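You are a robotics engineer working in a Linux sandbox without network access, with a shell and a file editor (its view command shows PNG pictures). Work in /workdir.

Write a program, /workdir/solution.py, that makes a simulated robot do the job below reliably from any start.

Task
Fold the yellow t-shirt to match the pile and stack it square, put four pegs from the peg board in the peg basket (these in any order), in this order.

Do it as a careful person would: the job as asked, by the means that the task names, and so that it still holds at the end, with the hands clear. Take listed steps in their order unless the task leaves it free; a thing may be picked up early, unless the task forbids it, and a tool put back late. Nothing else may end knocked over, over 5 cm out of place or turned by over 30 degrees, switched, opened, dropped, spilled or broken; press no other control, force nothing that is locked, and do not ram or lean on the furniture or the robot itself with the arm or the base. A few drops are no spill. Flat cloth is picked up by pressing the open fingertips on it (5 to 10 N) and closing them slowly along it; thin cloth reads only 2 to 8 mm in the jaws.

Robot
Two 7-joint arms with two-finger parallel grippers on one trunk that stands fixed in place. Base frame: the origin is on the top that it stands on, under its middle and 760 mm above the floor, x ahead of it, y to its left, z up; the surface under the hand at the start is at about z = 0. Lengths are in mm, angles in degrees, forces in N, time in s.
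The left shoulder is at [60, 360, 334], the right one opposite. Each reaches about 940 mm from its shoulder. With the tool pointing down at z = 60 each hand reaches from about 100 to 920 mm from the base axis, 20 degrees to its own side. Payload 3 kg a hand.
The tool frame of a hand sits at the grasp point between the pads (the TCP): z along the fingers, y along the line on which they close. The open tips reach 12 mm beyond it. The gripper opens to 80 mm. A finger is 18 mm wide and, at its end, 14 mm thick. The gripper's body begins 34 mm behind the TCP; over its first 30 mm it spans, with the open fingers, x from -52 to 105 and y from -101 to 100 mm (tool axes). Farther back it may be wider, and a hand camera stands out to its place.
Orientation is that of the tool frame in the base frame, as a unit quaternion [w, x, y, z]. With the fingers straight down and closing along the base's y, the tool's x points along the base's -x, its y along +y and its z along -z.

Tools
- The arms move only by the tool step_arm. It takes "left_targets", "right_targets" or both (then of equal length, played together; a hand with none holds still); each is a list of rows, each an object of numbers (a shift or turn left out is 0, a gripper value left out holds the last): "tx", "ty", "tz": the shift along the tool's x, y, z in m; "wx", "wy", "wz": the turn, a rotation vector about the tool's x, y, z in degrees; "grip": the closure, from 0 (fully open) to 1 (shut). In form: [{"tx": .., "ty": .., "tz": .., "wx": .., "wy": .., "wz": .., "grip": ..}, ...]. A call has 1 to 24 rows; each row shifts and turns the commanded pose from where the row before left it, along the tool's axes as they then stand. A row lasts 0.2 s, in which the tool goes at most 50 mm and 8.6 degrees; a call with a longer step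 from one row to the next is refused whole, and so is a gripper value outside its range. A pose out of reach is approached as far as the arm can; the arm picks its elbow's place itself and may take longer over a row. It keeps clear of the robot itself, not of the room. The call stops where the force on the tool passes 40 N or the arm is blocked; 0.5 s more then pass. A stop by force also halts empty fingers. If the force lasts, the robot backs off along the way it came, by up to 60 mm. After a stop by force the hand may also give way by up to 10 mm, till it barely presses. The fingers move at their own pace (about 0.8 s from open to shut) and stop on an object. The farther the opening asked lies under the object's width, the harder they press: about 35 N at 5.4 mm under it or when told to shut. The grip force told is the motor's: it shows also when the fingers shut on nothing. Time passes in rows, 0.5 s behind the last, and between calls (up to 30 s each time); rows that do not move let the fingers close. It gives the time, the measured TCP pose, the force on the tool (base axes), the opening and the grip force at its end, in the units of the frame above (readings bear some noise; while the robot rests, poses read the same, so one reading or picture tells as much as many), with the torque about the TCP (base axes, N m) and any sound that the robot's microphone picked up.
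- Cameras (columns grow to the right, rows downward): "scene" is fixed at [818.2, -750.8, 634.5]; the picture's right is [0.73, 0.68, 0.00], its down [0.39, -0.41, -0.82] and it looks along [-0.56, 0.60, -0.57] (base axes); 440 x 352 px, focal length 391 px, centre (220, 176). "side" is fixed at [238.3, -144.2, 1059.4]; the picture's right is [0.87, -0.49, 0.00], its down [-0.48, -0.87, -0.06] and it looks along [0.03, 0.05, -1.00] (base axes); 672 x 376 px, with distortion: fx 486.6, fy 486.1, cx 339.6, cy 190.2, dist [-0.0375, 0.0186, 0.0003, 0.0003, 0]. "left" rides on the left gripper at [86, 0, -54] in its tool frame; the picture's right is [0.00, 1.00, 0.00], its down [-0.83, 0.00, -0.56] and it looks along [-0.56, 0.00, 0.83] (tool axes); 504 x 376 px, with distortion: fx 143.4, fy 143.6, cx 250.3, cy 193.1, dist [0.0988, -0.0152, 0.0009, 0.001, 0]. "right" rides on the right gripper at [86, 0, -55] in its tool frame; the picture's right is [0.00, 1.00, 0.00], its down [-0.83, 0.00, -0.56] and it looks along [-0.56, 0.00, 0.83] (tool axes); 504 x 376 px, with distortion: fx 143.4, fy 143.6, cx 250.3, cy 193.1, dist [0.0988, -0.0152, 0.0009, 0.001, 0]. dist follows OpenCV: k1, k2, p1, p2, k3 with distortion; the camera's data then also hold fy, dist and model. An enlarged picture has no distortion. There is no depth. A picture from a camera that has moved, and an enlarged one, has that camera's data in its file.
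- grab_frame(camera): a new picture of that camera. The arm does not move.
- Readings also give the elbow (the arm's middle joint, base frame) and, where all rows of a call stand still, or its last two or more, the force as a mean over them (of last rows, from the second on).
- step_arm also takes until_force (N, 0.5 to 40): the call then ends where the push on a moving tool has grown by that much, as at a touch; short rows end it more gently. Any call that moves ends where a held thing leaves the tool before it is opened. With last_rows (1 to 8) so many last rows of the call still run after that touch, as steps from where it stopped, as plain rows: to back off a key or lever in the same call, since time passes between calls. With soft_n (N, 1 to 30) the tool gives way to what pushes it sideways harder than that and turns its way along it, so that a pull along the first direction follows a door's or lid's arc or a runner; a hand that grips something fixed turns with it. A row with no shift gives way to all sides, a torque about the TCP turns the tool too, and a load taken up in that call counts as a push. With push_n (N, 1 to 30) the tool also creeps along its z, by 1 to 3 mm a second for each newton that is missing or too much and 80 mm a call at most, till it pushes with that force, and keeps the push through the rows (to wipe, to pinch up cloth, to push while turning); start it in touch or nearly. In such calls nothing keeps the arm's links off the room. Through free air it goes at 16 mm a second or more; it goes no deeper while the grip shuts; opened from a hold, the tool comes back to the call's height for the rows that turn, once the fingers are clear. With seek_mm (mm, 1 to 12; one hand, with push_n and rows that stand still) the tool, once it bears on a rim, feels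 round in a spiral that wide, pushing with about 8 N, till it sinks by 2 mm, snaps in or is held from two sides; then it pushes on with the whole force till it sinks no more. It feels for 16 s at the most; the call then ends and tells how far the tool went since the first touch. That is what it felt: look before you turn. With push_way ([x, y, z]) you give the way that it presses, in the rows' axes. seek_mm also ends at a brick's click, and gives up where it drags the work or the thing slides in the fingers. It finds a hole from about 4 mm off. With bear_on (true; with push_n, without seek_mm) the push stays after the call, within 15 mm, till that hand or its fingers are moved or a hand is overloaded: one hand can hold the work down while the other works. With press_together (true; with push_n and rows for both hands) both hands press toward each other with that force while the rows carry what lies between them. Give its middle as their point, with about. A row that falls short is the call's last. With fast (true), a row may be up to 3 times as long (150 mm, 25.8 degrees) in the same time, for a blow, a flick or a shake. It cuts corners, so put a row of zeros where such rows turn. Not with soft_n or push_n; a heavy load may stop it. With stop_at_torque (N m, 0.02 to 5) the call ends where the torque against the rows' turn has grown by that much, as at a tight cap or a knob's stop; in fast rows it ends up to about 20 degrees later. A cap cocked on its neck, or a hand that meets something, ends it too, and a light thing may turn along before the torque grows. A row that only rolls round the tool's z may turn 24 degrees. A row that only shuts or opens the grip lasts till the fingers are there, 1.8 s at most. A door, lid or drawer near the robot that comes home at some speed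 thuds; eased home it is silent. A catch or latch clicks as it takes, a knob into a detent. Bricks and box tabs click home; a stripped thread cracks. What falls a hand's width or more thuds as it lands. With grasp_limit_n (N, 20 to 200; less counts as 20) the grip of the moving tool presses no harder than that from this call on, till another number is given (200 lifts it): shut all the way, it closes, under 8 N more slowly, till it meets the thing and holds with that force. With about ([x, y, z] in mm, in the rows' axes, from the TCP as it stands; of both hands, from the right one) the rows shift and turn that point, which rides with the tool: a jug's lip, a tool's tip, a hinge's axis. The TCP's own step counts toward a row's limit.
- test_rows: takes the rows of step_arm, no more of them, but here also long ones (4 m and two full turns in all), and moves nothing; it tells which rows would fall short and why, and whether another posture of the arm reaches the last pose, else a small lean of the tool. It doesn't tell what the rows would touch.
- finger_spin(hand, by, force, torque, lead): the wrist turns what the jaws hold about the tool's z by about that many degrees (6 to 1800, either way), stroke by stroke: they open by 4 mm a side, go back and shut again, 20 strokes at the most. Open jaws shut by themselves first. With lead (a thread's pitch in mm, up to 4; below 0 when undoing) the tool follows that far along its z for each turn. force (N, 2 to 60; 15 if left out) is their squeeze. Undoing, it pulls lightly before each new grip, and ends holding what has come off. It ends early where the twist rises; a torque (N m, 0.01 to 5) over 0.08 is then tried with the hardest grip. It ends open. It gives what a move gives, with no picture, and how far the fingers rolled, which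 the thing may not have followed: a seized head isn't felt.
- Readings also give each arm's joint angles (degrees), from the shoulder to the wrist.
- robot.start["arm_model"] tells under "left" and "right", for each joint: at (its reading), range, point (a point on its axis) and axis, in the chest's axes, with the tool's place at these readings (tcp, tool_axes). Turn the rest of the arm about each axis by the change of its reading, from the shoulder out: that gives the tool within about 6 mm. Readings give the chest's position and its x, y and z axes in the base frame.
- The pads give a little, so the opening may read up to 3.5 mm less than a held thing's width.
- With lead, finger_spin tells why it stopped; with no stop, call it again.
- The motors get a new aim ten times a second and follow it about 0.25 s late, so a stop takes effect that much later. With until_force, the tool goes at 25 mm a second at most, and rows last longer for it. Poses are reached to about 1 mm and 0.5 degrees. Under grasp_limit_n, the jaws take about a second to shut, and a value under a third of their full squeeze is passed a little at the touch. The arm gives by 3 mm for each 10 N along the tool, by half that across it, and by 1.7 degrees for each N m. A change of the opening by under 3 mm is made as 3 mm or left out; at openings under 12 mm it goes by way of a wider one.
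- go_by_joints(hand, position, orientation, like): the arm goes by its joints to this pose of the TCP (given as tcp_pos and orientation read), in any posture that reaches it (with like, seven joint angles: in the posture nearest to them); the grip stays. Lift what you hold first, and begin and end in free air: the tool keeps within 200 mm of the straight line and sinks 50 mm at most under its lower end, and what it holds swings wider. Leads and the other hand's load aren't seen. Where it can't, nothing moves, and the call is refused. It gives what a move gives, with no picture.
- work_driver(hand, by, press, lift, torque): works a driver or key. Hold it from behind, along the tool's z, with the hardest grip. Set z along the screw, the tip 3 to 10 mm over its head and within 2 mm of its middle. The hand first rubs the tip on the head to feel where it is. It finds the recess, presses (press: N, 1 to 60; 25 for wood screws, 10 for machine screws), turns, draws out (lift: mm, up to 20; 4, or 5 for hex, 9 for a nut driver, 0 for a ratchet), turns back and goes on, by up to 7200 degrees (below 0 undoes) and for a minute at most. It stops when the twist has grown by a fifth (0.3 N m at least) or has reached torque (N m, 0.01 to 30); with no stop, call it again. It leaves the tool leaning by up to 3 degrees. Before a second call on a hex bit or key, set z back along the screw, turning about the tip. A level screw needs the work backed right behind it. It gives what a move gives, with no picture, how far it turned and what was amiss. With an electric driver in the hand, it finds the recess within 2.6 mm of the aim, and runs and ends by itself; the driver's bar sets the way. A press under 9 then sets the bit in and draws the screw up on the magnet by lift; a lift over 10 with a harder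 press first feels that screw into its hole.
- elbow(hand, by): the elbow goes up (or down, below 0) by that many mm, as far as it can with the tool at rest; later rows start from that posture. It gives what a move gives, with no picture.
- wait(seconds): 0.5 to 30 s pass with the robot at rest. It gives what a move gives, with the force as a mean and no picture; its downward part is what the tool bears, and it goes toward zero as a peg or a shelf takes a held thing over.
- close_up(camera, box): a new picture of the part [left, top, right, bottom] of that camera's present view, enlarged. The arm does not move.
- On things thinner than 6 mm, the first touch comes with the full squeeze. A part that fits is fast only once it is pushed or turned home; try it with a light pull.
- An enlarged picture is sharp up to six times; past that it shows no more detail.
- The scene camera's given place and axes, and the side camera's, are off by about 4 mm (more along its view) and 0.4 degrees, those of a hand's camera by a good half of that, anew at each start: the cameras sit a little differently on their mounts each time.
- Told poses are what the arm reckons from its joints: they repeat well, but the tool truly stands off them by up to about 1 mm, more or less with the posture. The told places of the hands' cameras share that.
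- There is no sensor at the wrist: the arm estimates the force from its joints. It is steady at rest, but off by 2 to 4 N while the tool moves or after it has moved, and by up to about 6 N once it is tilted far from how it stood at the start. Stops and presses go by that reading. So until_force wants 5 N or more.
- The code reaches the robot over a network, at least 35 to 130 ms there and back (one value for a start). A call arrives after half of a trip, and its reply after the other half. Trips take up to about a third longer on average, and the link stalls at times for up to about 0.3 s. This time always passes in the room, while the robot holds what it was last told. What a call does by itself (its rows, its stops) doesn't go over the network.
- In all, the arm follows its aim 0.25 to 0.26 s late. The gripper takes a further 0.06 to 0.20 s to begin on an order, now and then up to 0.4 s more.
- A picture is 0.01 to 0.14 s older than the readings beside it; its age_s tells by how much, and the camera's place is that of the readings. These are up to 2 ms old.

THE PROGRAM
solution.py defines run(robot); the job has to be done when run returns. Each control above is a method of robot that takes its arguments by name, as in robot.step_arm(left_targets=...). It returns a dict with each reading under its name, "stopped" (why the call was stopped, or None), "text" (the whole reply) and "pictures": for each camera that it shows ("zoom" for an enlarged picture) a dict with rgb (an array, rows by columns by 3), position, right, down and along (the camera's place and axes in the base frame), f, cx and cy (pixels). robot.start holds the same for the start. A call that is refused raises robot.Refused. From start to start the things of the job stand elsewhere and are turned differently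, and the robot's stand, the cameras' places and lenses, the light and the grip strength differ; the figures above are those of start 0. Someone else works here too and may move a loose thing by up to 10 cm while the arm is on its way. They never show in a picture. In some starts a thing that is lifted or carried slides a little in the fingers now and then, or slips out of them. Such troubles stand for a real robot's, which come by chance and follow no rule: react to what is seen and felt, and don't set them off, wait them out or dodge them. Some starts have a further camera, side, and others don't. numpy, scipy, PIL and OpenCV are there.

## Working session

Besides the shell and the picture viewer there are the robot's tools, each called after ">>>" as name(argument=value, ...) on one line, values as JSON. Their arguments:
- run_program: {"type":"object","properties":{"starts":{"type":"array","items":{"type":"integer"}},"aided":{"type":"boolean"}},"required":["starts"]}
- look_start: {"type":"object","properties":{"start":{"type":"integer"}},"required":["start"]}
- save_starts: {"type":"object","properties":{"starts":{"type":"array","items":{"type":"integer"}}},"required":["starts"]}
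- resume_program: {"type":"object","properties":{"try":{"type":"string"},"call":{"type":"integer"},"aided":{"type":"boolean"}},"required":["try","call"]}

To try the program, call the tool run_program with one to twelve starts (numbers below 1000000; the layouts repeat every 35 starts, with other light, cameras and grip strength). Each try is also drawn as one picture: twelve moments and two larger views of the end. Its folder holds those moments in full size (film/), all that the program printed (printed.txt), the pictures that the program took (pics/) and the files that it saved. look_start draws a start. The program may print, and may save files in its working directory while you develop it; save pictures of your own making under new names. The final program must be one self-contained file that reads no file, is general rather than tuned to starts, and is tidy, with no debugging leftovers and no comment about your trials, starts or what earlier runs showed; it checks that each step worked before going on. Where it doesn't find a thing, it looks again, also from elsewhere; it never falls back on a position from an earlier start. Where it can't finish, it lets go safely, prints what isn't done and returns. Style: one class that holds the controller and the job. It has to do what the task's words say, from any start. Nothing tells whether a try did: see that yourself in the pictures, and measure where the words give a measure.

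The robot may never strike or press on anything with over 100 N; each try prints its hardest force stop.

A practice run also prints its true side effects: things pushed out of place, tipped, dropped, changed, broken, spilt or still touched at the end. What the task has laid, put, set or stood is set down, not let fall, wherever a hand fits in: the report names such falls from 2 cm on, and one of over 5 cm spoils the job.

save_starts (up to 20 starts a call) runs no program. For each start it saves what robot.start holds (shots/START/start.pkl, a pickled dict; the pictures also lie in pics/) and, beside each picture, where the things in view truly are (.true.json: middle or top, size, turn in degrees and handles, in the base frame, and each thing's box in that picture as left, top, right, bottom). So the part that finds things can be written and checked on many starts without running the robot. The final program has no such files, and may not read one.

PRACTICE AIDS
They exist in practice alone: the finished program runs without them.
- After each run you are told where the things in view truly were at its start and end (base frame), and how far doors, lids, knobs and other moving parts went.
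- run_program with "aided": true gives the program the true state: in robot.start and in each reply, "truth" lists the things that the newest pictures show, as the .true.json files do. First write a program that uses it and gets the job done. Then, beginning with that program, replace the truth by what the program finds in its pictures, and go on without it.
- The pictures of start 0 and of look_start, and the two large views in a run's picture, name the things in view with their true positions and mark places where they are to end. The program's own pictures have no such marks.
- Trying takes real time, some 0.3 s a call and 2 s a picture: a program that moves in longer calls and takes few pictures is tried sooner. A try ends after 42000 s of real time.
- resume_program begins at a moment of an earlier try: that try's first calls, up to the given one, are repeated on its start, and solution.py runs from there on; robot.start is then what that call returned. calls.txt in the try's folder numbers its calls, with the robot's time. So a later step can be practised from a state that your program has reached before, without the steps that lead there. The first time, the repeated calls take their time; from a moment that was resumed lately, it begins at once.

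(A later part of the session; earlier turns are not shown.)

```bash
cd /workdir; cat src/a_geo.py src/b_move.py
```

```text
"""Folds the yellow t-shirt and stacks it on its pile, then puts the four pegs in their basket.

The shirt is shaken out and laid face down with its collar away from the robot. Its sides are folded in and its hem
is folded up. The packet is lifted by that fold and laid on the pile, which turns it over, so the collar is on top.
Everything is found in pictures of the hand cameras, redrawn as plans of the table. Units are mm and degrees.
"""
import contextlib
import itertools

import cv2
import numpy as np
from numpy.linalg import norm
from scipy import ndimage as ndi
from scipy.spatial.transform import Rotation

HANDS = ('left', 'right')
SIDE = {'left': 1.0, 'right': -1.0}
OTHER = {'left': 'right', 'right': 'left'}
SHOULDER = {'left': np.array([60.0, 360.0]), 'right': np.array([60.0, -360.0])}
SHOULDER_HEIGHT = 334
UPPER_ARM, FOREARM = 327, 393
WRIST_SPAN = (233, 690)
BODY = np.array([(x, y, -34) for x in (-40, 0, 40) for y in (-100, -50, 0, 50, 100)]
                + [(x, y, -38) for x in (75, 105) for y in (-25, 25)], float)

CELL = 2.0
ORIGIN = np.array([-40.0, -600.0])
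GRID = np.dstack(np.meshgrid(ORIGIN[0] + CELL * np.arange(400), ORIGIN[1] + CELL * np.arange(600)))
X, Y = GRID[..., 0], GRID[..., 1]

SHIRT = np.array([(0, 155), (130, 155), (237, 181), (275, 210), (310, 236), (350, 185)], float)
FOLD = 92
PACKET = 226
MARGINS = (4, 2, 0, None)
PILE_TOP = 52
PILE_SIZE = np.array([224.0, 184.0])
BASKET_HALF = np.array([75.0, 65.0])
RIM = 50


def unit(v):
    return np.asarray(v, float) / max(norm(v), 1e-9)


def heading(deg):
    return np.array([np.cos(np.radians(deg)), np.sin(np.radians(deg))])


def axes(deg):
    return np.array([heading(deg), heading(deg + 90)])


def angle(v):
    return float(np.degrees(np.arctan2(v[1], v[0])))


def wrap(deg, near=0.0, period=360):
    return near + (deg - near + period / 2) % period - period / 2


def at(xy, z):
    return np.array([xy[0], xy[1], z], float)


def box(middle, half_x, half_y):
    return [at(np.add(middle, (x, y)), 0) for x in (-half_x, half_x) for y in (-half_y, half_y)]


def attitude(yaw, lean):
    """Tool axes for fingers that point down, turned by yaw and leaning toward the level vector lean."""
    turn = Rotation.from_rotvec([lean[1], -lean[0], 0], degrees=True) * Rotation.from_euler('z', yaw, degrees=True)
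    return turn.as_matrix() @ np.diag([-1.0, 1.0, -1.0])


def wrist(hand, pos, lean):
    """Where a pose puts the wrist, reckoned from its shoulder."""
    fingers = attitude(0, lean)[:, 2]
    flange = np.asarray(pos, float) - at(SHOULDER[hand], SHOULDER_HEIGHT) - 207 * fingers
    level = at(flange, 0)
    return flange - 88 * unit(level - fingers * (level @ fingers))


def strain(hand, pos, lean):
    """By how much a pose puts the wrist too near to its shoulder or too far from it."""
    span = norm(wrist(hand, pos, lean))
    return max(WRIST_SPAN[0] - span, span - WRIST_SPAN[1], 0)


def upright(hand, pos, yaw, lean):
    """Roughly the joint angles for a pose, with the elbow above the line from the shoulder to the wrist."""
    reach = wrist(hand, pos, lean)
    span, bearing = np.clip(norm(reach), *WRIST_SPAN), angle(reach)
    at_shoulder, at_elbow = (np.degrees(np.arccos((UPPER_ARM ** 2 + side ** 2 - across ** 2) / (2 * UPPER_ARM * side)))
                             for side, across in ((span, FOREARM), (FOREARM, span)))
    lift, bend = 75.4 - angle((norm(reach[:2]), reach[2])) - at_shoulder, 206.7 - at_elbow
    pitch = 180 - lift - bend - lean @ heading(bearing)
    return [-SIDE[hand] * bearing, lift, 0, bend, 0, pitch, SIDE[hand] * (yaw - bearing)]


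def off_stand(hand, pos, yaw, lean):
    """How far a gripper's body at a pose stays from the axis of that hand's arm stand."""
    return norm((pos + BODY @ attitude(yaw, lean).T)[:, :2] - SHOULDER[hand], axis=1).min()


def reachable(hand, pos, lean=(0, 0), way=None):
    """The lean nearest to the given one, changed along way, with which the arm reaches pos."""
    way = unit(pos[:2] - SHOULDER[hand]) if way is None else way
    leans = [np.asarray(lean, float) + k * way for k in sorted(range(-40, 41), key=abs)]
    easy = next((tried for tried in leans if strain(hand, pos, tried) == 0), None)
    return min(leans, key=lambda tried: strain(hand, pos, tried)) if easy is None else easy


def project(pic, points):
    d = np.asarray(points, float) - pic['position']
    depth = d @ pic['along']
    depth = np.where(depth > 1.0, depth, np.nan)
    x, y = d @ pic['right'] / depth, d @ pic['down'] / depth
    if pic.get('dist') is not None:
        k1, k2, _, _, k3 = pic['dist']
        r = np.minimum(x * x + y * y, 4.5)
        x, y = np.array([x, y]) * (1 + r * (k1 + r * (k2 + r * k3)))
    return np.stack([pic['cx'] + pic['f'] * x, pic['cy'] + pic.get('fy', pic['f']) * y], -1)


def flatten(pic, z, grid=GRID):
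    """A picture redrawn as a plan of the level z, and which of the plan's cells it shows."""
    uv = project(pic, np.dstack([grid, np.full(grid.shape[:2], float(z))]))
    u, v = np.moveaxis(np.nan_to_num(uv, nan=-9.0).astype(np.float32) - 0.5, 2, 0)
    height, width = pic['rgb'].shape[:2]
    seen = (u >= 0) & (u <= width - 1) & (v >= 0) & (v <= height - 1)
    return cv2.remap(pic['rgb'], u.copy(), v.copy(), cv2.INTER_LINEAR).astype(np.float32), seen


def tones(image, seen):
    """The warm cells (wood and the shirt), the blue ones, and of the warm ones the yellow and the red."""
    bright = image.max(2)
    table = np.median(image[seen & (bright <= np.percentile(bright[seen], 25))], 0) + 8
    balanced, level = image / (table / table.mean()) ** 0.7, table.mean() - 8
    r, g, b = np.moveaxis(cv2.GaussianBlur(balanced, (0, 0), 0.6), 2, 0)
    warm = seen & (r - b > 0.36 * r) & (r - b > 0.3 * level + 8)
    blue = seen & (b - r > 0.22 * b) & (b > 1.3 * level + 10)
    tint = np.log(cv2.GaussianBlur(balanced, (0, 0), 1.0) + 4) @ (-1.4, 2.4, -1)
    return warm & (r - b > 0.45 * level + 8), blue, warm & (tint > 0.28), warm & (tint < -0.4)


def disc(mm):
    n = 2 * int(round(mm / CELL)) + 1
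    return cv2.getStructuringElement(cv2.MORPH_ELLIPSE, (n, n))


def grow(mask, *steps):
    for mm in steps:
        mask = (cv2.dilate if mm > 0 else cv2.erode)(mask.astype(np.uint8), disc(abs(mm))) > 0
    return mask


def area(mask):
    return float(mask.sum()) * CELL ** 2


def parts(mask, least):
    """The connected parts of a mask that have at least that area, the largest first."""
    labels, n = ndi.label(mask)
    sizes = np.bincount(labels.ravel(), minlength=n + 1)[1:] * CELL ** 2
    return [ndi.binary_fill_holes(labels == i + 1) for i in np.argsort(-sizes) if sizes[i] >= least]


def sample(plan, points):
    cells = (np.asarray(points, float) - ORIGIN) / CELL
    values = ndi.map_coordinates(plan.astype(np.float32), cells.reshape(-1, 2).T[::-1], order=1)
    return values.reshape(cells.shape[:-1])


def window(mask, origin, direction, lengths, widths):
    """A mask sampled in a turned frame: one row for each length along the direction, one column for each width."""
    return sample(mask, origin + np.dstack(np.meshgrid(lengths, widths, indexing='ij')) @ axes(direction)) > 0.5


def side_edge(mask, origin, direction, side, lengths):
    """How far a shape reaches to the left (1) or right (-1) of a line, at each length along it."""
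    widths = np.arange(0, 180, CELL)
    return (window(mask, origin, direction, lengths, side * widths) * widths).max(1)


def outline(mask):
    rings = cv2.findContours(mask.astype(np.uint8), cv2.RETR_EXTERNAL, cv2.CHAIN_APPROX_NONE)[0]
    return max(rings, key=len)[:, 0] * CELL + ORIGIN


def inward(mask, tip, depth):
    points = GRID[mask]
    return tip + depth * unit(points[norm(points - tip, axis=1) < 42].mean(0) - tip)


def corners(mask, bluntest=0.43, radius=30):
    """Convex corners of a shape, each with the share of a disc round it that the shape fills."""
    ring, kernel = outline(mask), disc(radius).astype(np.float32)
    filled = sample(cv2.filter2D(mask.astype(np.float32), -1, kernel / kernel.sum()), ring)
    found = []
    for i in np.argsort(filled):
        if filled[i] < bluntest and filled[i] <= filled[norm(ring - ring[i], axis=1) < radius].min():
            if all(norm(ring[i] - tip) > radius for tip, _ in found):
                found.append((ring[i], filled[i]))
    return found


def rectangle(mask, near, span):
    """Middle, direction and size of the rectangle that a shape's sides follow."""
    points, ring, fits = GRID[mask], outline(mask), []
    for direction in near + np.arange(-span, span + 0.1, 0.5):
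        low, high = np.percentile(points @ axes(direction).T, [5, 95], axis=0)
        middle, half = (low + high) / 2, (high - low) / 1.8
        miss = np.minimum(abs((abs(ring @ axes(direction).T - middle) - half).max(1)), 10).mean()
        fits.append((miss, middle @ axes(direction), direction, 2 * half))
    return min(fits, key=lambda fit: fit[0])[1:]


def find_cloth(yellow, red):
    """The largest yellow thing, with its red print, or None."""
    found = parts(grow(yellow | grow(red, -2, 8, -6), 4, -4, -4, 6), 8000)
    return next((part for part in found if area(part & yellow) > 0.5 * area(part)), None)


def suits_both_hands(between):
    """Whether the two hands can take spots that lie so far from each other."""
    distance = norm(between, axis=-1)
    return (distance > np.where(abs(between[..., 1]) > 115, 160, 198)) & (distance < 480)


def way_in(mask, p, q):
    """The direction in which a shape lies, square to the line between two points of its outline."""
    way = angle(p - q) + 90
    return way + 180 * ((GRID[mask].mean(0) - p) @ heading(way) < 0)


def straight_ends(mask):
    """Pairs of corners that could end the hem: how unlike it they are, the corners, the way into the shirt."""
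    for (p, sharp_p), (q, sharp_q) in itertools.combinations(corners(mask, 0.46), 2):
        half, middle, way = norm(p - q) / 2, (p + q) / 2, way_in(mask, p, q)
        if not 108 < half < 168:
            continue
        inside = window(mask, middle, way, np.arange(14, 130, 8), np.linspace(14 - half, half - 14, 20)).mean()
        before = window(mask, middle, way, np.arange(-60, -22, 6), np.linspace(-half, half, 20)).mean()
        beside = max(window(mask, middle, way, np.arange(0, 130, 8), side * np.arange(175, 215, 5)).mean()
                     for side in (-1, 1))
        unlike = 1 - inside + before + beside + max(sharp_p + sharp_q - 0.6, 0) + abs(2 * half - 295) / 500
        yield unlike, p, q, way


def pattern(mask, hem, way):
    """A spread shirt's hem middle, axis and size, and how badly its far end fits a collar between shoulders."""
    lengths, widths = np.arange(-40, 480, CELL), np.arange(-260, 261, CELL)
    trunk = np.arange(30, 201, CELL)
    for _ in range(2):
        rows = window(mask, hem, way, trunk, widths)
        low, high = widths[rows.argmax(1)], widths[::-1][rows[:, ::-1].argmax(1)]
        slope, shift = np.polyfit(trunk, (low + high) / 2, 1)
        hem, way = hem + shift * heading(way + 90), way + np.degrees(np.arctan(slope))
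    shape = window(mask, hem, way, lengths, widths)
    near, far = lengths[shape.argmax(0)], lengths[::-1][shape[::-1].argmax(0)] * shape.any(0)
    fits = []
    for shift, tilt in itertools.product(range(-50, 51, 2), np.arange(-0.15, 0.16, 0.05)):
        span = abs(widths - shift) < 100
        u = widths[span] - shift
        rest = far[span] - tilt * u - np.interp(abs(u), [0, 24, 48, 66, 100], [0, 2, 13, 3, -13])
        fits.append((np.minimum(abs(rest - np.median(rest)), 15).mean() + 3 * abs(tilt), np.median(rest), shift))
    misfit, length, shift = min(fits)
    hem, neck = hem + np.median(near[abs(widths) < 110]) * heading(way), hem + (length, shift) @ axes(way)
    return dict(hem=hem, way=angle(neck - hem), length=norm(neck - hem), width=np.median(high - low), skew=shift,
                misfit=misfit)


def patch(middle, radius, step):
    ticks = np.arange(-radius, radius + step / 2, step)
    return np.dstack(np.meshgrid(middle[0] + ticks, middle[1] + ticks))


def find_basket(pic, near, radius, directions, edge):
    """Middle and long direction of the rim of the basket, which is browner than the board, or None."""
    grid, eye = patch(near, radius + 100, CELL), pic['position']
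    image, seen = flatten(pic, RIM, grid)
    on_table = eye[0] + (grid[..., 0] - eye[0]) * eye[2] / (eye[2] - RIM) < edge - 7
    warm = tones(image, seen)[0] & on_table
    if not warm.any():
        return None
    woven = np.where(seen & on_table, warm * 2.0 - 1, 0).astype(np.float32)
    brown = np.log(image + 4) @ (2, 0, -4)
    brown = cv2.blur(np.clip(brown - np.median(brown[warm]), -1, 1) * warm, (61, 61))
    fits = []
    for direction in directions:
        out = norm(np.maximum(abs(patch((0, 0), 110, CELL) @ axes(direction).T) - (BASKET_HALF - 20), 0), axis=2) - 20
        zones = (0.5, out < 0), (1, abs(out + 4) < 4), (-1, abs(out - 4) < 4)
        kernel = sum(weight * zone / zone.sum() for weight, zone in zones).astype(np.float32)
        score = cv2.filter2D(woven, -1, kernel, borderType=cv2.BORDER_CONSTANT) + brown
        score[norm(grid - near, axis=2) > radius] = 0
        cell = np.unravel_index(score.argmax(), score.shape)
        fits.append((score[cell], grid[cell], direction))
    score, middle, direction = max(fits, key=lambda fit: fit[0])
    return (middle, direction) if score > 1.25 else None


def finger_room(spot, yaw, gap, pegs):
    """How far the open fingers at a spot stay from the pegs."""
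    tips = spot + [(x, side * (gap / 2 + y)) for x in (-9, 0, 9) for y in (0, 7, 14) for side in (-1, 1)] @ axes(yaw)
    return min(((abs((tips - middle) @ axes(way).T) - (44, 8)).max(1).min() for _, middle, way in pegs), default=99)


def same_peg(peg, middle):
    """Whether a peg, given as (score, middle, direction), is the one that was seen with its middle there."""
    return (abs((peg[1] - middle) @ axes(peg[2]).T) < (45, 15)).all()


def find_pegs(pic, grid, free, directions):
    """Pale bars of a peg's size, best with a slot, on the free cells of a plan: (score, middle, direction)."""
    step = grid[0, 1, 0] - grid[0, 0, 0]
    image, seen = flatten(pic, 24, grid)
    if not (seen & free).any():
        return []
    warm, _, yellow, _ = tones(image, seen)
    free = free & seen & ~grow(yellow, -8, 12)
    red, green, blue = np.moveaxis(np.log(image + 4), 2, 0)
    table = seen & (red <= np.percentile(red[seen], 20))
    chroma = green - blue - min(np.median((green - blue)[table]), 0.1)
    wood = free & (warm | (chroma > 0.2) & (red > np.median(red[table]) + 0.5))
    if wood.sum() * step ** 2 < 400:
        return []
    tint = np.clip(chroma / np.median(chroma[wood]) * 5 - 1.2, 0, 1) * free
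    board = grow(wood, *np.array([3, -3, -24, 32]) * CELL / step)
    ground = np.where(board, np.median(blue[board & wood]) if board.any() else 0, np.median(blue[table]))
    pale = cv2.morphologyEx(np.clip(blue - ground, 0, 0.55) * tint, cv2.MORPH_CLOSE, disc(4 * CELL / step))
    lit = np.clip(red - np.median(red[wood]) + 0.6, 0, 0.7) * tint

    def mean(plan, length, width):
        inside = np.minimum(frame - (length[0], width[0]), (length[1], width[1]) - frame)
        kernel = np.clip(inside / step + 0.5, 0, 1).prod(2).astype(np.float32)
        return cv2.filter2D(plan.astype(np.float32), -1, kernel / kernel.sum(), borderType=cv2.BORDER_CONSTANT)

    def slot(end):
        lengths = [np.sort(end * np.array(part)) for part in ((-4, 14), (14, 32), (-22, -8))]
        *dark, body = (mean(lit, length, (-1.5, 1.5)) for length in lengths)
        prongs = [mean(lit, length, side) - middle
                  for length, middle in zip(lengths, dark) for side in ((-7, -3), (3, 7))]
        return np.clip(np.min([body - dark[0], *prongs], 0), 0, None)

    scores = []
    for direction in directions:
        frame = patch((0, 0), 60, step) @ axes(direction).T
        steps = [mean(pale, third, (-7, 7)) - np.maximum(mean(pale, third, (-18, -11)), mean(pale, third, (11, 18)))
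                 for third in ((-42, -14), (-14, 14), (14, 42))]
        steps += [mean(pale, end, (-7, 7)) - mean(pale, past, (-7, 7))
                  for end, past in (((30, 42), (47, 56)), ((-42, -30), (-56, -47)))]
        scores.append(0.6 * np.mean(steps, 0) + 0.4 * np.min(steps, 0) + np.maximum(slot(1), slot(-1)))
    best, turn, found = np.max(scores, 0), np.argmax(scores, 0), []
    while best.max() > 0.2:
        cell = np.unravel_index(best.argmax(), best.shape)
        found.append((best[cell], grid[cell], directions[turn[cell]]))
        best[(abs((grid - grid[cell]) @ axes(found[-1][2]).T) < (60, 20)).all(2)] = 0
    return found
class Job:
    """The controller of the two arms, and the job that they do. A step that fails raises RuntimeError."""

    def __init__(self, robot):
        self.robot = robot
        self.pose, self.yaw, self.lean = {}, {}, {}
        self.shut = dict.fromkeys(HANDS, False)
        self.read(robot.start)
        self.edge = self.things = self.room = self.lane = self.red = self.leaf = self.shading = self.basket = None
        self.mid = self.toe = 0.0
        self.ends, self.last, self.newer, self.ease = None, [], 0, 0
        self.shunned, self.missed = [], []

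    # Moving the arms

    def read(self, reply):
        self.reading = reply
        for hand in HANDS:
            frame = Rotation.from_quat(np.roll(reply[hand + '_orientation'], -1)).as_matrix()
            self.pose[hand] = np.array(reply[hand + '_tcp_pos'], float), frame
            self.lean[hand] = unit(frame[:2, 2]) * np.degrees(np.arccos(np.clip(-frame[2, 2], -1, 1)))
            closing = frame[:, 1] @ attitude(0, self.lean[hand])
            self.yaw[hand] = wrap(angle([closing[1], closing[0]]), -SIDE[hand] * 90)

    def tcp(self, hand):
        return self.pose[hand][0]

    def opening(self, hand):
        return self.reading[hand + '_gripper_width']

    def holds(self, hand):
        return self.shut[hand] and 0.5 < self.opening(hand) < 24 and self.reading[hand + '_grip_force'] > 2

    def play(self, tracks, **options):
        """Runs rows of (position, tool axes, opening) for each hand. Tells whether a wanted touch ended them."""
        for first in range(0, max(map(len, tracks.values())), 24):
            call, goals = dict(options), {}
            for hand, track in tracks.items():
                pos, frame = self.pose[hand]
                rows = call[hand + '_targets'] = []
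                for next_pos, next_frame, gap in track[first:first + 24]:
                    shift = (next_pos - pos) @ frame / 1000
                    turn = Rotation.from_matrix(frame.T @ next_frame).as_rotvec(degrees=True)
                    if norm(shift) > 0.049 or norm(turn) > 8.4:
                        call['fast'] = True
                    rows.append(dict(zip(('tx', 'ty', 'tz', 'wx', 'wy', 'wz'), np.r_[shift, turn].round(7).tolist())))
                    if gap is not None:
                        rows[-1]['grip'], self.shut[hand] = 1 - gap / 80, gap < 2
                    pos, frame = next_pos, next_frame
                goals[hand] = pos
            try:
                self.read(self.robot.step_arm(**call))
            except self.robot.Refused as refusal:
                raise RuntimeError(refusal) from None
            self.note('step', {k: v for k, v in call.items() if 'targets' not in k}, len(rows), goals)
            stopped = self.reading['stopped']
            if stopped and 'until_force' in options and 'the force on the tool' in stopped:
                return True
            if stopped:
                raise RuntimeError(stopped)
            if 'push_n' not in options and any(norm(self.tcp(hand) - goals[hand]) > 15 for hand in tracks):
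                raise RuntimeError('an arm fell short of its goal')
        return False

    def go(self, *legs, **options):
        """Runs straight legs, each {hand: dict(pos, yaw, lean, gap), 'speed': mm/s, 'rows': the fewest rows}."""
        tracks = {hand: [] for hand in HANDS if any(hand in leg for leg in legs)}
        now = {hand: np.r_[self.tcp(hand), self.yaw[hand], self.lean[hand]] for hand in tracks}
        for leg in legs:
            goals, rows = dict(now), leg.get('rows', 1)
            for hand in tracks:
                goal = leg.get(hand, {})
                if 'pos' in goal:
                    lean = reachable(hand, goal['pos'], goal.get('lean', (0, 0)))
                    goals[hand] = np.r_[goal['pos'], goal.get('yaw', now[hand][3]), lean]
                step = goals[hand] - now[hand]
                rows = max(rows, int(np.ceil(max(norm(step[:3]) / (0.2 * leg.get('speed', 450)), norm(step[3:]) / 17))))
            for hand, track in tracks.items():
                for row in np.linspace(now[hand], goals[hand], rows + 1)[1:]:
                    lean = reachable(hand, row[:3], row[4:]) if (goals[hand] != now[hand]).any() else row[4:]
                    track.append((row[:3], attitude(row[3], lean), leg.get(hand, {}).get('gap')))
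            now = goals
        return self.play(tracks, **options)

    def shifted(self, hands, by, speed):
        return dict({hand: dict(pos=self.tcp(hand) + by, lean=self.lean[hand]) for hand in hands}, speed=speed)

    def set_jaws(self, hands, gap):
        self.go({hand: dict(gap=gap) for hand in hands})

    def feel(self, leg):
        """Lowers the hands along a slow leg until a touch is felt twice at one height, or to the leg's end."""
        hands, last = [hand for hand in HANDS if hand in leg], np.inf
        for _ in range(5):
            if not self.go(leg, until_force=5):
                return
            height = self.tcp(hands[0])[2]
            if last - height < 2.5:
                break
            last = height
            self.go(self.shifted(hands, (0, 0, 3), 50))
        self.go(self.shifted(hands, (0, 0, 1), 50))

    def repose(self, hand, pos, yaw, lean=(0, 0), gap=None):
        """Goes to a pose by the joints, ending with the elbow upright."""
        lean = reachable(hand, pos, lean)
        like = np.array(upright(hand, pos, yaw, lean))
        turn = np.roll(Rotation.from_matrix(attitude(yaw, lean)).as_quat(), 1)
        try:
            self.read(self.robot.go_by_joints(hand=hand, position=np.asarray(pos, float).tolist(),
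                                              orientation=turn.tolist(), like=like.tolist()))
            self.note('step', 'joints', hand, {hand: pos})
        except self.robot.Refused:
            self.note('refused', hand, pos)
            return
        if gap is not None and abs(self.opening(hand) - gap) > 3:
            self.set_jaws([hand], gap)

    def travel(self, *legs, twist=75):
        """Moves empty hands through free air, and mends the posture of an arm that has twisted on the way."""
        goals = {hand: legs[-1][hand] for hand in HANDS if hand in legs[-1]}
        try:
            self.go(*legs)
        except RuntimeError:
            if self.reading['stopped']:
                raise
        for _ in range(2):
            for hand, goal in goals.items():
                joints = self.reading[hand + '_joint angles']
                if norm(self.tcp(hand) - goal['pos']) > 15 or abs(joints[2]) > twist or abs(joints[4]) > 75:
                    self.repose(hand, **goal)
            if all(norm(self.tcp(hand) - goal['pos']) <= 15 for hand, goal in goals.items()):
                return
        raise RuntimeError('a hand cannot get to its place')

    @staticmethod
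    def above(hand, spot, z=140):
        """A place over a spot, moved away from the hand's shoulder where the arm would be cramped."""
        least = SHOULDER[hand][0] + np.sqrt(max(335 ** 2 - (spot[1] - SHOULDER[hand][1]) ** 2, 0))
        return np.array([np.clip(least, spot[0], spot[0] + 80), spot[1], z])

    @staticmethod
    def parked(hand):
        return dict(pos=np.array([400, SIDE[hand] * 400, 340]), yaw=-SIDE[hand] * 80, gap=40)

    def clear(self, **goals):
        """Lifts the hands off the work and takes them to their goals; a hand without a goal is parked."""
        goals = {hand: goals.get(hand, self.parked(hand)) for hand in HANDS}
        if all(norm(self.tcp(hand) - goal['pos']) < 10 for hand, goal in goals.items()):
            return
        low, legs = [hand for hand in HANDS if self.tcp(hand)[2] < 135], []
        if low:
            legs = [self.shifted(low, (0, 0, 35), 200), {h: dict(pos=self.above(h, self.tcp(h), 180)) for h in low}]
        if self.tcp('left')[1] - self.tcp('right')[1] < 140 or self.tcp('right')[1] > 0:
            apart = {h: np.clip(self.tcp(h) * (1, SIDE[h], 1), (290, 170, 280), (500, 900, 900)) for h in HANDS}
            legs.append({hand: dict(pos=pos * (1, SIDE[hand], 1)) for hand, pos in apart.items()})
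        self.travel(*legs, goals)

    # Looking

    def photo(self, hand, points):
        """An enlarged picture of the part of a hand camera's view that holds the points, without the fingers."""
        pos, frame = self.pose[hand]
        camera = dict(self.robot.start['pictures'][hand], position=pos + frame @ (86, 0, -54.5), right=frame[:, 1],
                      down=frame @ (-0.827, 0, -0.562), along=frame @ (-0.562, 0, 0.827))
        pixels = project(camera, points)
        low = np.clip(np.nanmin(pixels, 0), 2, (440, 160))
        high = np.clip(np.nanmax(pixels, 0), low + 40, (502, 230))
        reply = self.robot.close_up(camera=hand, box=np.r_[low, high].astype(int).tolist())
        self.saw(reply)
        return reply['pictures']['zoom']

    def overhead(self, middle, z, half_x, half_y):
        """A picture taken straight above a place by the left hand, with the right hand out of the way."""
        self.clear(left=dict(pos=at(np.subtract(middle, (20, 10)), z), yaw=-90, lean=(0, 15), gap=40))
        return self.photo('left', box(middle, half_x, half_y))

    def map_things(self, things):
        """Notes what stands on the table besides the shirt, the room round it, and the free lane in the middle."""
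        self.things = np.any([*parts(things & (X > 150) & (X < self.edge - 12), 400), np.zeros_like(things)], 0)
        self.room = CELL * (ndi.distance_transform_edt(~self.things) - ndi.distance_transform_edt(self.things))
        sides = Y[self.things & (X > 350)]
        self.lane = sides[sides < self.mid].max(initial=-300), sides[sides > self.mid].min(initial=300)
        self.mid = np.clip(np.mean(self.lane), -100, 100)

    def survey(self):
        """Finds the table's far edge and the things round the crumpled shirt."""
        for middle in (360, 0), (420, -60), (400, 80):
            image, seen = flatten(self.overhead(middle, 560, 300, 480), 5)
            warm, blue, yellow, red = tones(image, seen)
            heap = find_cloth(yellow, red)
            if heap is not None:
                rest = grow(warm | blue, 2, -2) & ~grow(heap, 22)
                rim = rest & (abs(Y) < 100) & (X > 480)
                if area(rim) > 800:
                    self.edge = np.median(X[rim])
                    self.map_things(rest)
                    self.note('edge', self.edge, 'lane', *self.lane)
                    self.keep('survey', image=image, mask=self.things)
                    return
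        raise RuntimeError('the shirt and the edge of the table are not found')

    def look(self, z=6):
        """The shirt's outline on the table. Also notes its print, its shading, and where the other things stand now."""
        for middle, width in ((360, self.mid), 320), ((360, self.mid), 520), ((400, 220), 420), ((400, -160), 420):
            pic = self.overhead(middle, 560, 300, width)
            image, seen = flatten(pic, z)
            warm, blue, yellow, red = tones(image, seen)
            cloth = find_cloth(yellow & (X < self.edge + 55), red)
            if cloth is not None and (width > 400 or seen[grow(cloth, 6)].all()):
                self.map_things(np.where(seen & ~grow(cloth, 12), grow(warm | blue, -2, 2), self.things))
                self.red = grow(cloth, -4) & red
                self.leaf = grow(cloth, -6) & grow(self.red, 30) & (image[..., 1] > image[..., 0])
                self.shading = ndi.gaussian_gradient_magnitude(np.log(image[..., 1] + 4), 1.5)
                self.show(pic, image, cloth)
                return cloth
        raise RuntimeError('the shirt is not found')

    def find_pile(self):
        """Middle and direction of the folded shirts."""
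        near = np.array([390.0, 320.0])
        for shift in (0, 0), (0, 0), (60, -90), (40, 90):
            pic = self.overhead(near + shift, 480, 230, 230)
            image, seen = flatten(pic, PILE_TOP - 4)
            piles = parts(grow(tones(image, seen)[1] & (X < self.edge), 2, -6, 4), 15000)
            if piles:
                pile = min(piles, key=lambda part: norm(GRID[part].mean(0) - near))
                near, way, size = rectangle(pile, 0, 44)
                self.note('pile', near, way, size, self.thing('folded blue'))
                self.keep('pile', pic, image, pile)
                if seen[grow(pile, 6)].all() and abs(size - PILE_SIZE + 18).max() < 25:
                    return near - 3 * heading(way), way
        raise RuntimeError('the pile is not found')
```

```bash
cd /workdir; sed -n 1,330p src/c_cloth.py
```

```text
    # Handling cloth

    def crowding(self, pos, yaw, lean):
        """How deep the gripper's body would dip into a thing as high as the basket, beside the shirt."""
        body = pos + BODY @ attitude(yaw, lean).T
        return np.max((RIM + 6 - body[:, 2]) * (sample(self.room, body[:, :2]) < 15), initial=0)

    def nip(self, hands, gap):
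        """Presses the open fingertips on the cloth and shuts them. Cramped arms ease off first, or they may chatter."""
        cramped = any(norm(self.lean[h]) > 4 and norm(wrist(h, self.tcp(h), self.lean[h])) < 310 for h in hands)
        self.play({h: [(*self.pose[h], g) for g in 4 * [gap] + [gap if cramped else 0]] for h in hands}, push_n=7)
        if cramped:
            self.note('EASE', hands)
            self.play({h: [(self.tcp(h) + (0, 0, 1.5), self.pose[h][1], g) for g in (None, 0)] for h in hands})
        weak = [hand for hand in hands if self.holds(hand) and self.reading[hand + '_grip_force'] < 7.5]
        if weak:
            self.note('WEAK', weak)
            self.go(*({hand: dict(gap=g) for hand in weak} for g in (1.6, 0)))

    def pinch(self, spots, gap, z=22, twist=75, thick=0):
        """Pinches up the cloth at {hand: (spot, yaw)}, and tries again where the jaws hold less than thick."""
        leans, low = {}, max(z - 20, 16)
        for hand, (spot, yaw) in spots.items():
            tilts = [reachable(hand, at(spot, z), tilt * heading(yaw), heading(yaw)) for tilt in (0, -8, 8, -14, 14)]
            leans[hand] = min(tilts, key=lambda lean: self.crowding(at(spot, low), yaw, lean) + 0.2 * norm(lean))
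        if len(spots) == 2 and norm(spots['left'][0] - spots['right'][0]) < 155:
            shared = sum(reachable(hand, at(spot, z + 26), way=heading(yaw)) for hand, (spot, yaw) in spots.items())
            leans = dict.fromkeys(spots, shared)
        tight = any(sample(self.room, spot) < 50 or self.crowding(at(spot, low), yaw, leans[hand]) > 0
                    for hand, (spot, yaw) in spots.items())

        def down_to(height, speed):
            return dict({h: dict(pos=at(spots[h][0], height), lean=leans[h]) for h in spots}, speed=speed)

        def over(aside):
            return {hand: dict(pos=self.above(hand, spot + (0, aside.get(hand, 0))), yaw=yaw, lean=leans[hand], gap=gap)
                    for hand, (spot, yaw) in spots.items()}

        legs = [over({})]
        if len(spots) == 2:
            left, right = (spots[hand][0][1] for hand in HANDS)
            lacking, share = 260 - (left - right), np.clip(0.5 - (left + right) / 400, 0, 1)
            if lacking > 0:
                legs = [over(dict(left=share * lacking, right=(share - 1) * lacking)), dict(over({}), speed=220)]
        self.travel(*legs, twist=twist)
        if tight:
            self.go(down_to(max(z + 26, 72), 250))
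            self.feel(down_to(z, 25))
            if max(self.tcp(hand)[2] for hand in spots) > z + 22:
                raise RuntimeError('something is in the way of a hand')
        else:
            self.go(down_to(z + 26, 250), down_to(z, 80))
        empty = list(spots)
        for wider in 0, 8, 14:
            if wider:
                self.note('MISSED', empty)
                self.set_jaws(empty, gap + wider)
                self.go(self.shifted(empty, (0, 0, 5), 50))
            with contextlib.suppress(RuntimeError):
                self.nip(empty, gap + wider)
            empty = [hand for hand in spots if not self.holds(hand) or self.opening(hand) < thick]
            if not empty or self.reading['stopped'] and max(norm(leans[hand]) for hand in empty) > 15:
                break
        if not all(map(self.holds, spots)):
            raise RuntimeError('the cloth is not caught')

    def check_hold(self, hands=HANDS):
        if not all(map(self.holds, hands)):
            raise RuntimeError('the cloth has slipped')

    def carry(self, *legs):
        """Runs legs with cloth in both hands. If they are stopped, the last two are tried once more, slowly."""
        try:
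            self.go(*legs)
        except RuntimeError:
            self.blame()
            self.check_hold()
            self.go(*(dict(leg, speed=0.6 * leg['speed']) for leg in legs[-2:]))

    def line(self, middle, direction, length, z, lean=(0, 0), **more):
        """A leg that puts the hands at the ends of a level line, the left hand at the end that it points to."""
        return dict({hand: dict(pos=at(middle + SIDE[hand] * length / 2 * heading(direction), z), lean=lean,
                                yaw=direction - 90 - SIDE[hand] * (90 - self.toe)) for hand in HANDS}, **more)

    def span(self):
        """Middle, direction and length of the line between the hands."""
        left, right = self.tcp('left')[:2], self.tcp('right')[:2]
        return (left + right) / 2, wrap(angle(left - right), 90), norm(left - right)

    def hoist(self, left, right, gap, goal, turn_to):
        """Pinches the shirt at two spots and lifts it until it hangs free, with the hands' middle over goal."""
        direction = wrap(angle(left - right), 90)
        self.toe = 52 if norm(left - right) > 250 and max(left[0], right[0]) < 235 else 0
        self.shunned += [left, right]
        self.pinch(dict(left=(left, direction - 180 + self.toe), right=(right, direction - self.toe)), gap)
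        middle, direction, length = self.span()
        middle[0] = np.clip(240, middle[0], middle[0] + 60)
        lift = self.line(middle, direction, length, 75, speed=300)
        middle, direction = middle + (0, 0.25 * (self.mid - middle[1])), 0.7 * direction + 27
        self.go(lift, *(self.line(middle + (goal - middle) * t * t, direction + (turn_to - direction) * t, length,
                                  110 + 375 * t, speed=400) for t in np.linspace(0, 1, 4)))
        self.check_hold()
        self.shunned = []

    def stretch(self, most):
        """Draws the hands apart until the cloth between them is taut; gives a length that just keeps it so."""
        middle, direction, length = self.span()
        if length > most - 8:
            return min(length, most + 8)
        taut = self.go(self.line(middle, direction, most, self.tcp('left')[2], speed=25), until_force=5)
        self.check_hold()
        return self.span()[2] - (30 if taut else 0)

    def put_down(self, gap, step):
        self.ends, self.last = [self.tcp(hand)[:2] for hand in HANDS], [step] + self.last[:1]
        self.set_jaws(HANDS, gap)

    def trail(self, hand):
        """Lays what one hand holds along the middle of the lane."""
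        up = dict(pos=self.above(hand, self.tcp(hand), max(self.tcp(hand)[2], 470)))
        self.go({hand: up, 'speed': 300}, {OTHER[hand]: self.parked(OTHER[hand])},
                {hand: dict(pos=at((260, self.mid), 440), yaw=-SIDE[hand] * 90), 'speed': 300},
                {hand: dict(pos=at((self.edge - 90, self.mid), 60)), 'speed': 250})
        self.set_jaws([hand], 36)

    def recover(self):
        """After a failed step, puts down whatever cloth the hands still hold."""
        self.ends, self.last = None, []
        held = [hand for hand in HANDS if self.holds(hand) and self.tcp(hand)[2] > 110]
        with contextlib.suppress(RuntimeError):
            if len(held) == 1:
                self.trail(*held)
            elif held:
                middle, length = np.array([380, self.mid]), min(self.span()[2], 300)
                self.go(self.line(middle - (80, 0), 90, length, max(self.tcp('left')[2], 300), speed=300),
                        self.line(middle + (80, 0), 90, length, 70, speed=250))
        self.set_jaws(HANDS, 36)

    # Opening the shirt out

    def usable(self, spots):
        """Which spots the hands can get at and have not just failed at."""
        spots = np.asarray(spots)
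        fine = (sample(self.room, spots) > 42) & (spots[..., 0] > 140) & (spots[..., 0] < self.edge - 8)
        barred = [(spot, 35) for spot in self.shunned] + [(SHOULDER[hand], 225) for hand in HANDS]
        return np.all([fine, *(norm(spots - spot, axis=-1) > radius for spot, radius in barred)], 0)

    def handhold(self, cloth, tip, depth):
        """A usable spot that far inside a tip of the cloth, or a little farther, or None."""
        spots = np.array([inward(cloth, tip, depth + more) for more in range(0, 50, 7)])
        fine = self.usable(spots) & (sample(cloth, spots) > 0.5)
        return spots[fine.argmax()] if fine.any() else None

    def extremities(self, cloth):
        """Two spots to spread the shirt by: what hung lowest and what was taken last, else the two farthest out."""
        tips = [(self.handhold(cloth, tip, 16), 150 * bluntness) for tip, bluntness in corners(cloth)]
        tips = [tip for tip in tips if tip[0] is not None]
        if self.ends and len(tips) > 1:
            across = heading(angle(self.ends[0] - self.ends[1]) + 90)
            lowest = max(tips, key=lambda tip: abs((tip[0] - self.ends[0]) @ across) - tip[1])[0]
            for end in self.ends[self.newer], self.ends[1 - self.newer]:
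                taken = min(tips, key=lambda tip: norm(tip[0] - end) + tip[1])[0]
                if suits_both_hands(taken - lowest):
                    return lowest, taken
        ring = np.array([inward(cloth, point, 17) for point in outline(cloth)[::3]])
        ring = ring[self.usable(ring)]
        reach = norm(ring - GRID[cloth].mean(0), axis=1)
        pairs = np.where(suits_both_hands(ring[:, None] - ring), 100 * reach[:, None] + reach, 0)
        return ring[list(np.unravel_index(pairs.argmax(), pairs.shape))] if pairs.any() else None

    def sleeves(self, cloth, hem):
        """A spot on each sleeve, or on its shoulder where it is tucked in; first the one that stands out more."""
        ring = outline(cloth)
        v, u = axes(hem['way']) @ (ring - np.mean(hem['corners'], 0)).T
        reaches = [np.where(v > 0.55 * v.max(), side * u + 0.3 * v, -np.inf) for side in (1, -1)]
        spots = [self.handhold(cloth, ring[reach.argmax()], 16) for reach in sorted(reaches, key=max, reverse=True)]
        return spots if all(spot is not None for spot in spots) and suits_both_hands(spots[0] - spots[1]) else None

    def spread(self, first, second, step, swap=None):
        """Holds the shirt up taut by two spots, the first in the left hand unless swapped, and lays it down ahead."""
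        if abs(first[1] - second[1]) > 0.3 * norm(first - second):
            swap = first[1] < second[1]
        elif swap is None:
            swap = (first[0] > second[0]) == (first[1] + second[1] > 0)
        self.hoist(*((second, first) if swap else (first, second)), 36, (240, self.mid / 2), 90)
        length = min(self.stretch(480), 462)
        near, high = np.interp(length, (300, 490), (150, 200)), np.interp(length, (300, 490), (430, 340))
        far, low = self.edge - 45, np.interp(length, (300, 360), (35, 70))
        self.go(self.line((near, self.mid / 2), 90, length, high + 40, speed=250),
                self.line((near + 15, self.mid / 2), 90, length, high, speed=250),
                self.line((far - 50, self.mid), 90, length, low + 60, speed=280),
                self.line((far, self.mid), 90, min(length, max(np.ptp(self.lane) - 80, 300)), low, speed=200))
        self.put_down(36, step)
        self.newer = int(swap)

    def toss(self, cloth):
        """Takes the shirt by one spot and trails it along the lane, so that it falls in a new way."""
        depth = np.minimum(CELL * ndi.distance_transform_edt(cloth), 25) + np.minimum(self.room, 120) / 4
        spot = GRID[cloth][(depth[cloth] + 50 * self.usable(GRID[cloth])).argmax()]
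        hand = 'left' if spot[1] > -120 else 'right'
        self.shunned.append(spot)
        self.clear()
        self.pinch({hand: (spot, -SIDE[hand] * 90)}, 40, z=26)
        self.trail(hand)
        self.ends, self.last, self.shunned = None, [], []

    def turn(self, left, right):
        """Lays the hem down along the lane, so that the hands can take it the other way round."""
        direction = 0 if self.mid < 0 else 180
        middle, onward = np.array([390, self.mid]), heading(direction + 90)
        self.hoist(left, right, 30, middle - 60 * onward, direction)
        length = self.span()[2]
        self.go(*(self.line(middle + way * onward, direction, length, z, speed=speed)
                  for way, z, speed in ((-110, 330, 300), (40, 105, 250), (100, 28, 200))))
        self.put_down(30, 'turn')

    def lay_by_hem(self, left, right):
        """Draws the shirt in over the table's edge by its hem, to lie where its sleeves have most room."""
        def fit(place):
            shape = (near, place[0]) + np.r_[SHIRT, SHIRT * (1, -1)] @ axes(place[1])
            return np.minimum(sample(self.room, shape), 50).sum() - 0.3 * abs(place[0]) - abs(place[1])

        near = max(self.edge - 412, 192)
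        y, way = max(itertools.product(range(-45, 46, 5), range(-10, 11, 2)), key=fit)
        self.note('lay at', near, y, way)

        def line(ahead, z, speed):
            return self.line((near, y) + ahead * heading(way), way + 90, length, z, speed=speed)

        self.hoist(left, right, 30, (near, y) + 360 * heading(way), way + 90)
        length = self.stretch(292)
        self.carry(line(485, 470, 250), line(470, 390, 200), line(55, 80, 250), line(0, 26, 150))
        self.put_down(30, 'lay')

    def find_hem(self, cloth):
        """The likeliest hem: its corners, the way into the shirt, and whether it hung opposite the hands. Or None."""
        found, held = [], self.last[:1] in (['turn'], ['lay'])
        for unlike, p, q, way in straight_ends(cloth):
            if unlike > 0.42:
                continue
            middle = (p + q) / 2
            long = not held and ((GRID[cloth] - middle) @ heading(way)).max() > 335
            shape = pattern(cloth, middle, way) if long else None
            parallel = self.ends and abs(wrap(angle(p - q) - angle(self.ends[0] - self.ends[1]), 0, 180)) < 25
            from_hands = abs((middle - np.mean(self.ends, 0)) @ heading(way)) if parallel else np.nan
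            self.note('pair', p, q, 'unlike %.2f' % unlike, from_hands, shape)
            hem = dict(corners=(p, q), way=way, hung=not held and from_hands > 130)
            if shape and shape['length'] > 345 and shape['width'] < 335 and shape['misfit'] < 7:
                found.append((unlike + shape['misfit'] / 25 - 0.35, hem))
            elif from_hands < 60 if held else hem['hung'] and not (shape and shape['width'] > 345):
                found.append((unlike, hem))
        if held and not found:
            ring = outline(cloth)
            p, q = (ring[norm(ring - end, axis=1).argmin()] for end in self.ends)
            found.append((0, dict(corners=(p, q), way=way_in(cloth, p, q), hung=False)))
        return min(found, key=lambda hem: hem[0])[1] if found else None

    def whole(self, cloth, hem):
        """Whether the shirt has its full width behind a hem, so that the corners are those of its side seams."""
        p, q = hem['corners']
        rows = window(cloth, (p + q) / 2, hem['way'], np.arange(20, 150, 4), np.arange(-200, 200, CELL))
        widths = CELL * rows.sum(1)
        self.note('whole', norm(p - q), np.median(widths), widths.min())
        return min(norm(p - q) - 272, np.median(widths) - 305, widths.min() - 284) > -2 * self.ease

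    def smooth(self, hem):
        """Whether the trunk of a shirt that was laid by its hem has no more than a ridge or two."""
        trunk = np.mean(hem['corners'], 0) + (patch((0, 0), 115, CELL) * (1.28, 1) + (182, 0)) @ axes(hem['way'])
        plain = sample(grow(self.red | self.leaf, 14), trunk) < 0.5
        self.note('smooth', 1000 * np.percentile(sample(self.shading, trunk)[plain], [50, 90, 99]))
        return np.percentile(sample(self.shading, trunk)[plain], 90) < 0.036 + 0.003 * self.ease

    def face_up(self, cloth, way):
        """Whether the front is up at the hem: the print shows, and not upside down on a part folded back."""
        if np.ptp(GRID[cloth] @ heading(way)) > 370:
            return area(self.red) > 800
        back = area(self.leaf) > 12 and (GRID[self.leaf].mean(0) - GRID[self.red].mean(0)) @ heading(way) < 0
        return area(self.red) > 1400 and not back

    def wrong_way_round(self, cloth, way, left, right):
        """Whether the shirt would come to lie face up if the left hand took the first spot and the right the second."""
        return (heading(angle(left - right) - 90) @ heading(way) < 0) != self.face_up(cloth, way)

    def shake(self, cloth, hem, true):
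        """Takes one step toward a flat shirt: by the hem if that is true, else by the sleeves or by what sticks out."""
        left, right = (self.handhold(cloth, corner, 14) for corner in hem['corners']) if true else (None, None)
        if left is not None and right is not None:
            turned = self.last[0] == 'turn'
            if turned:
                swap = norm(left - self.ends[0]) < norm(right - self.ends[0])
            else:
                swap = self.wrong_way_round(cloth, hem['way'], left, right)
            left, right = (right, left) if swap else (left, right)
            self.keep('hem', marks=[left, right], ends=self.ends)
            if turned or abs(wrap(angle(left - right) - 90)) < 108:
                return self.lay_by_hem(left, right)
            return self.turn(right, left)
        spots = self.sleeves(cloth, hem) if hem and self.last[:1] != ['sleeves'] else None
        if spots is not None:
            self.keep('sleeves', marks=spots, ends=self.ends)
            return self.spread(*spots, 'sleeves', self.wrong_way_round(cloth, hem['way'], *spots))
        spots = self.extremities(cloth)
        self.keep('spread', marks=() if spots is None else spots, ends=self.ends)
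        return self.toss(cloth) if spots is None or len(self.shunned) > 5 else self.spread(*spots, 'spread')

    def ready(self, shape):
        """Whether a pattern is that of the whole shirt, face down, with its collar away from the robot."""
        self.note('pattern', shape)
        return (area(self.red) < 500 and abs(wrap(shape['way'])) < 22 and 405 - self.ease < shape['length'] < 445
                and shape['misfit'] < 4.8 + 0.1 * self.ease and abs(shape['skew']) < 22 + self.ease)

    def open_out(self):
        """Works the shirt until it lies ready to fold, asking less of it as time goes by. Gives outline and pattern."""
        for looks in range(VARY('looks', 20)):
            cloth, self.ease = self.look(), max(looks - 7, 0)
            hem = self.find_hem(cloth)
            self.note('look', self.last, 'red', area(self.red), 'leaf', area(self.leaf), 'hem', hem)
            if hem and self.last[:1] == ['lay']:
                true = self.whole(cloth, hem) and self.smooth(hem)
                shape = pattern(cloth, np.mean(hem['corners'], 0), hem['way']) if true else None
                if true and self.ready(shape):
                    return cloth, shape
                true = true and self.last != ['lay', 'lay']
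            else:
                true = hem and (self.last[:1] == ['turn'] or hem['hung'] and self.whole(cloth, hem))
            try:
                self.shake(cloth, hem, true)
            except RuntimeError:
                self.blame()
                self.recover()
```

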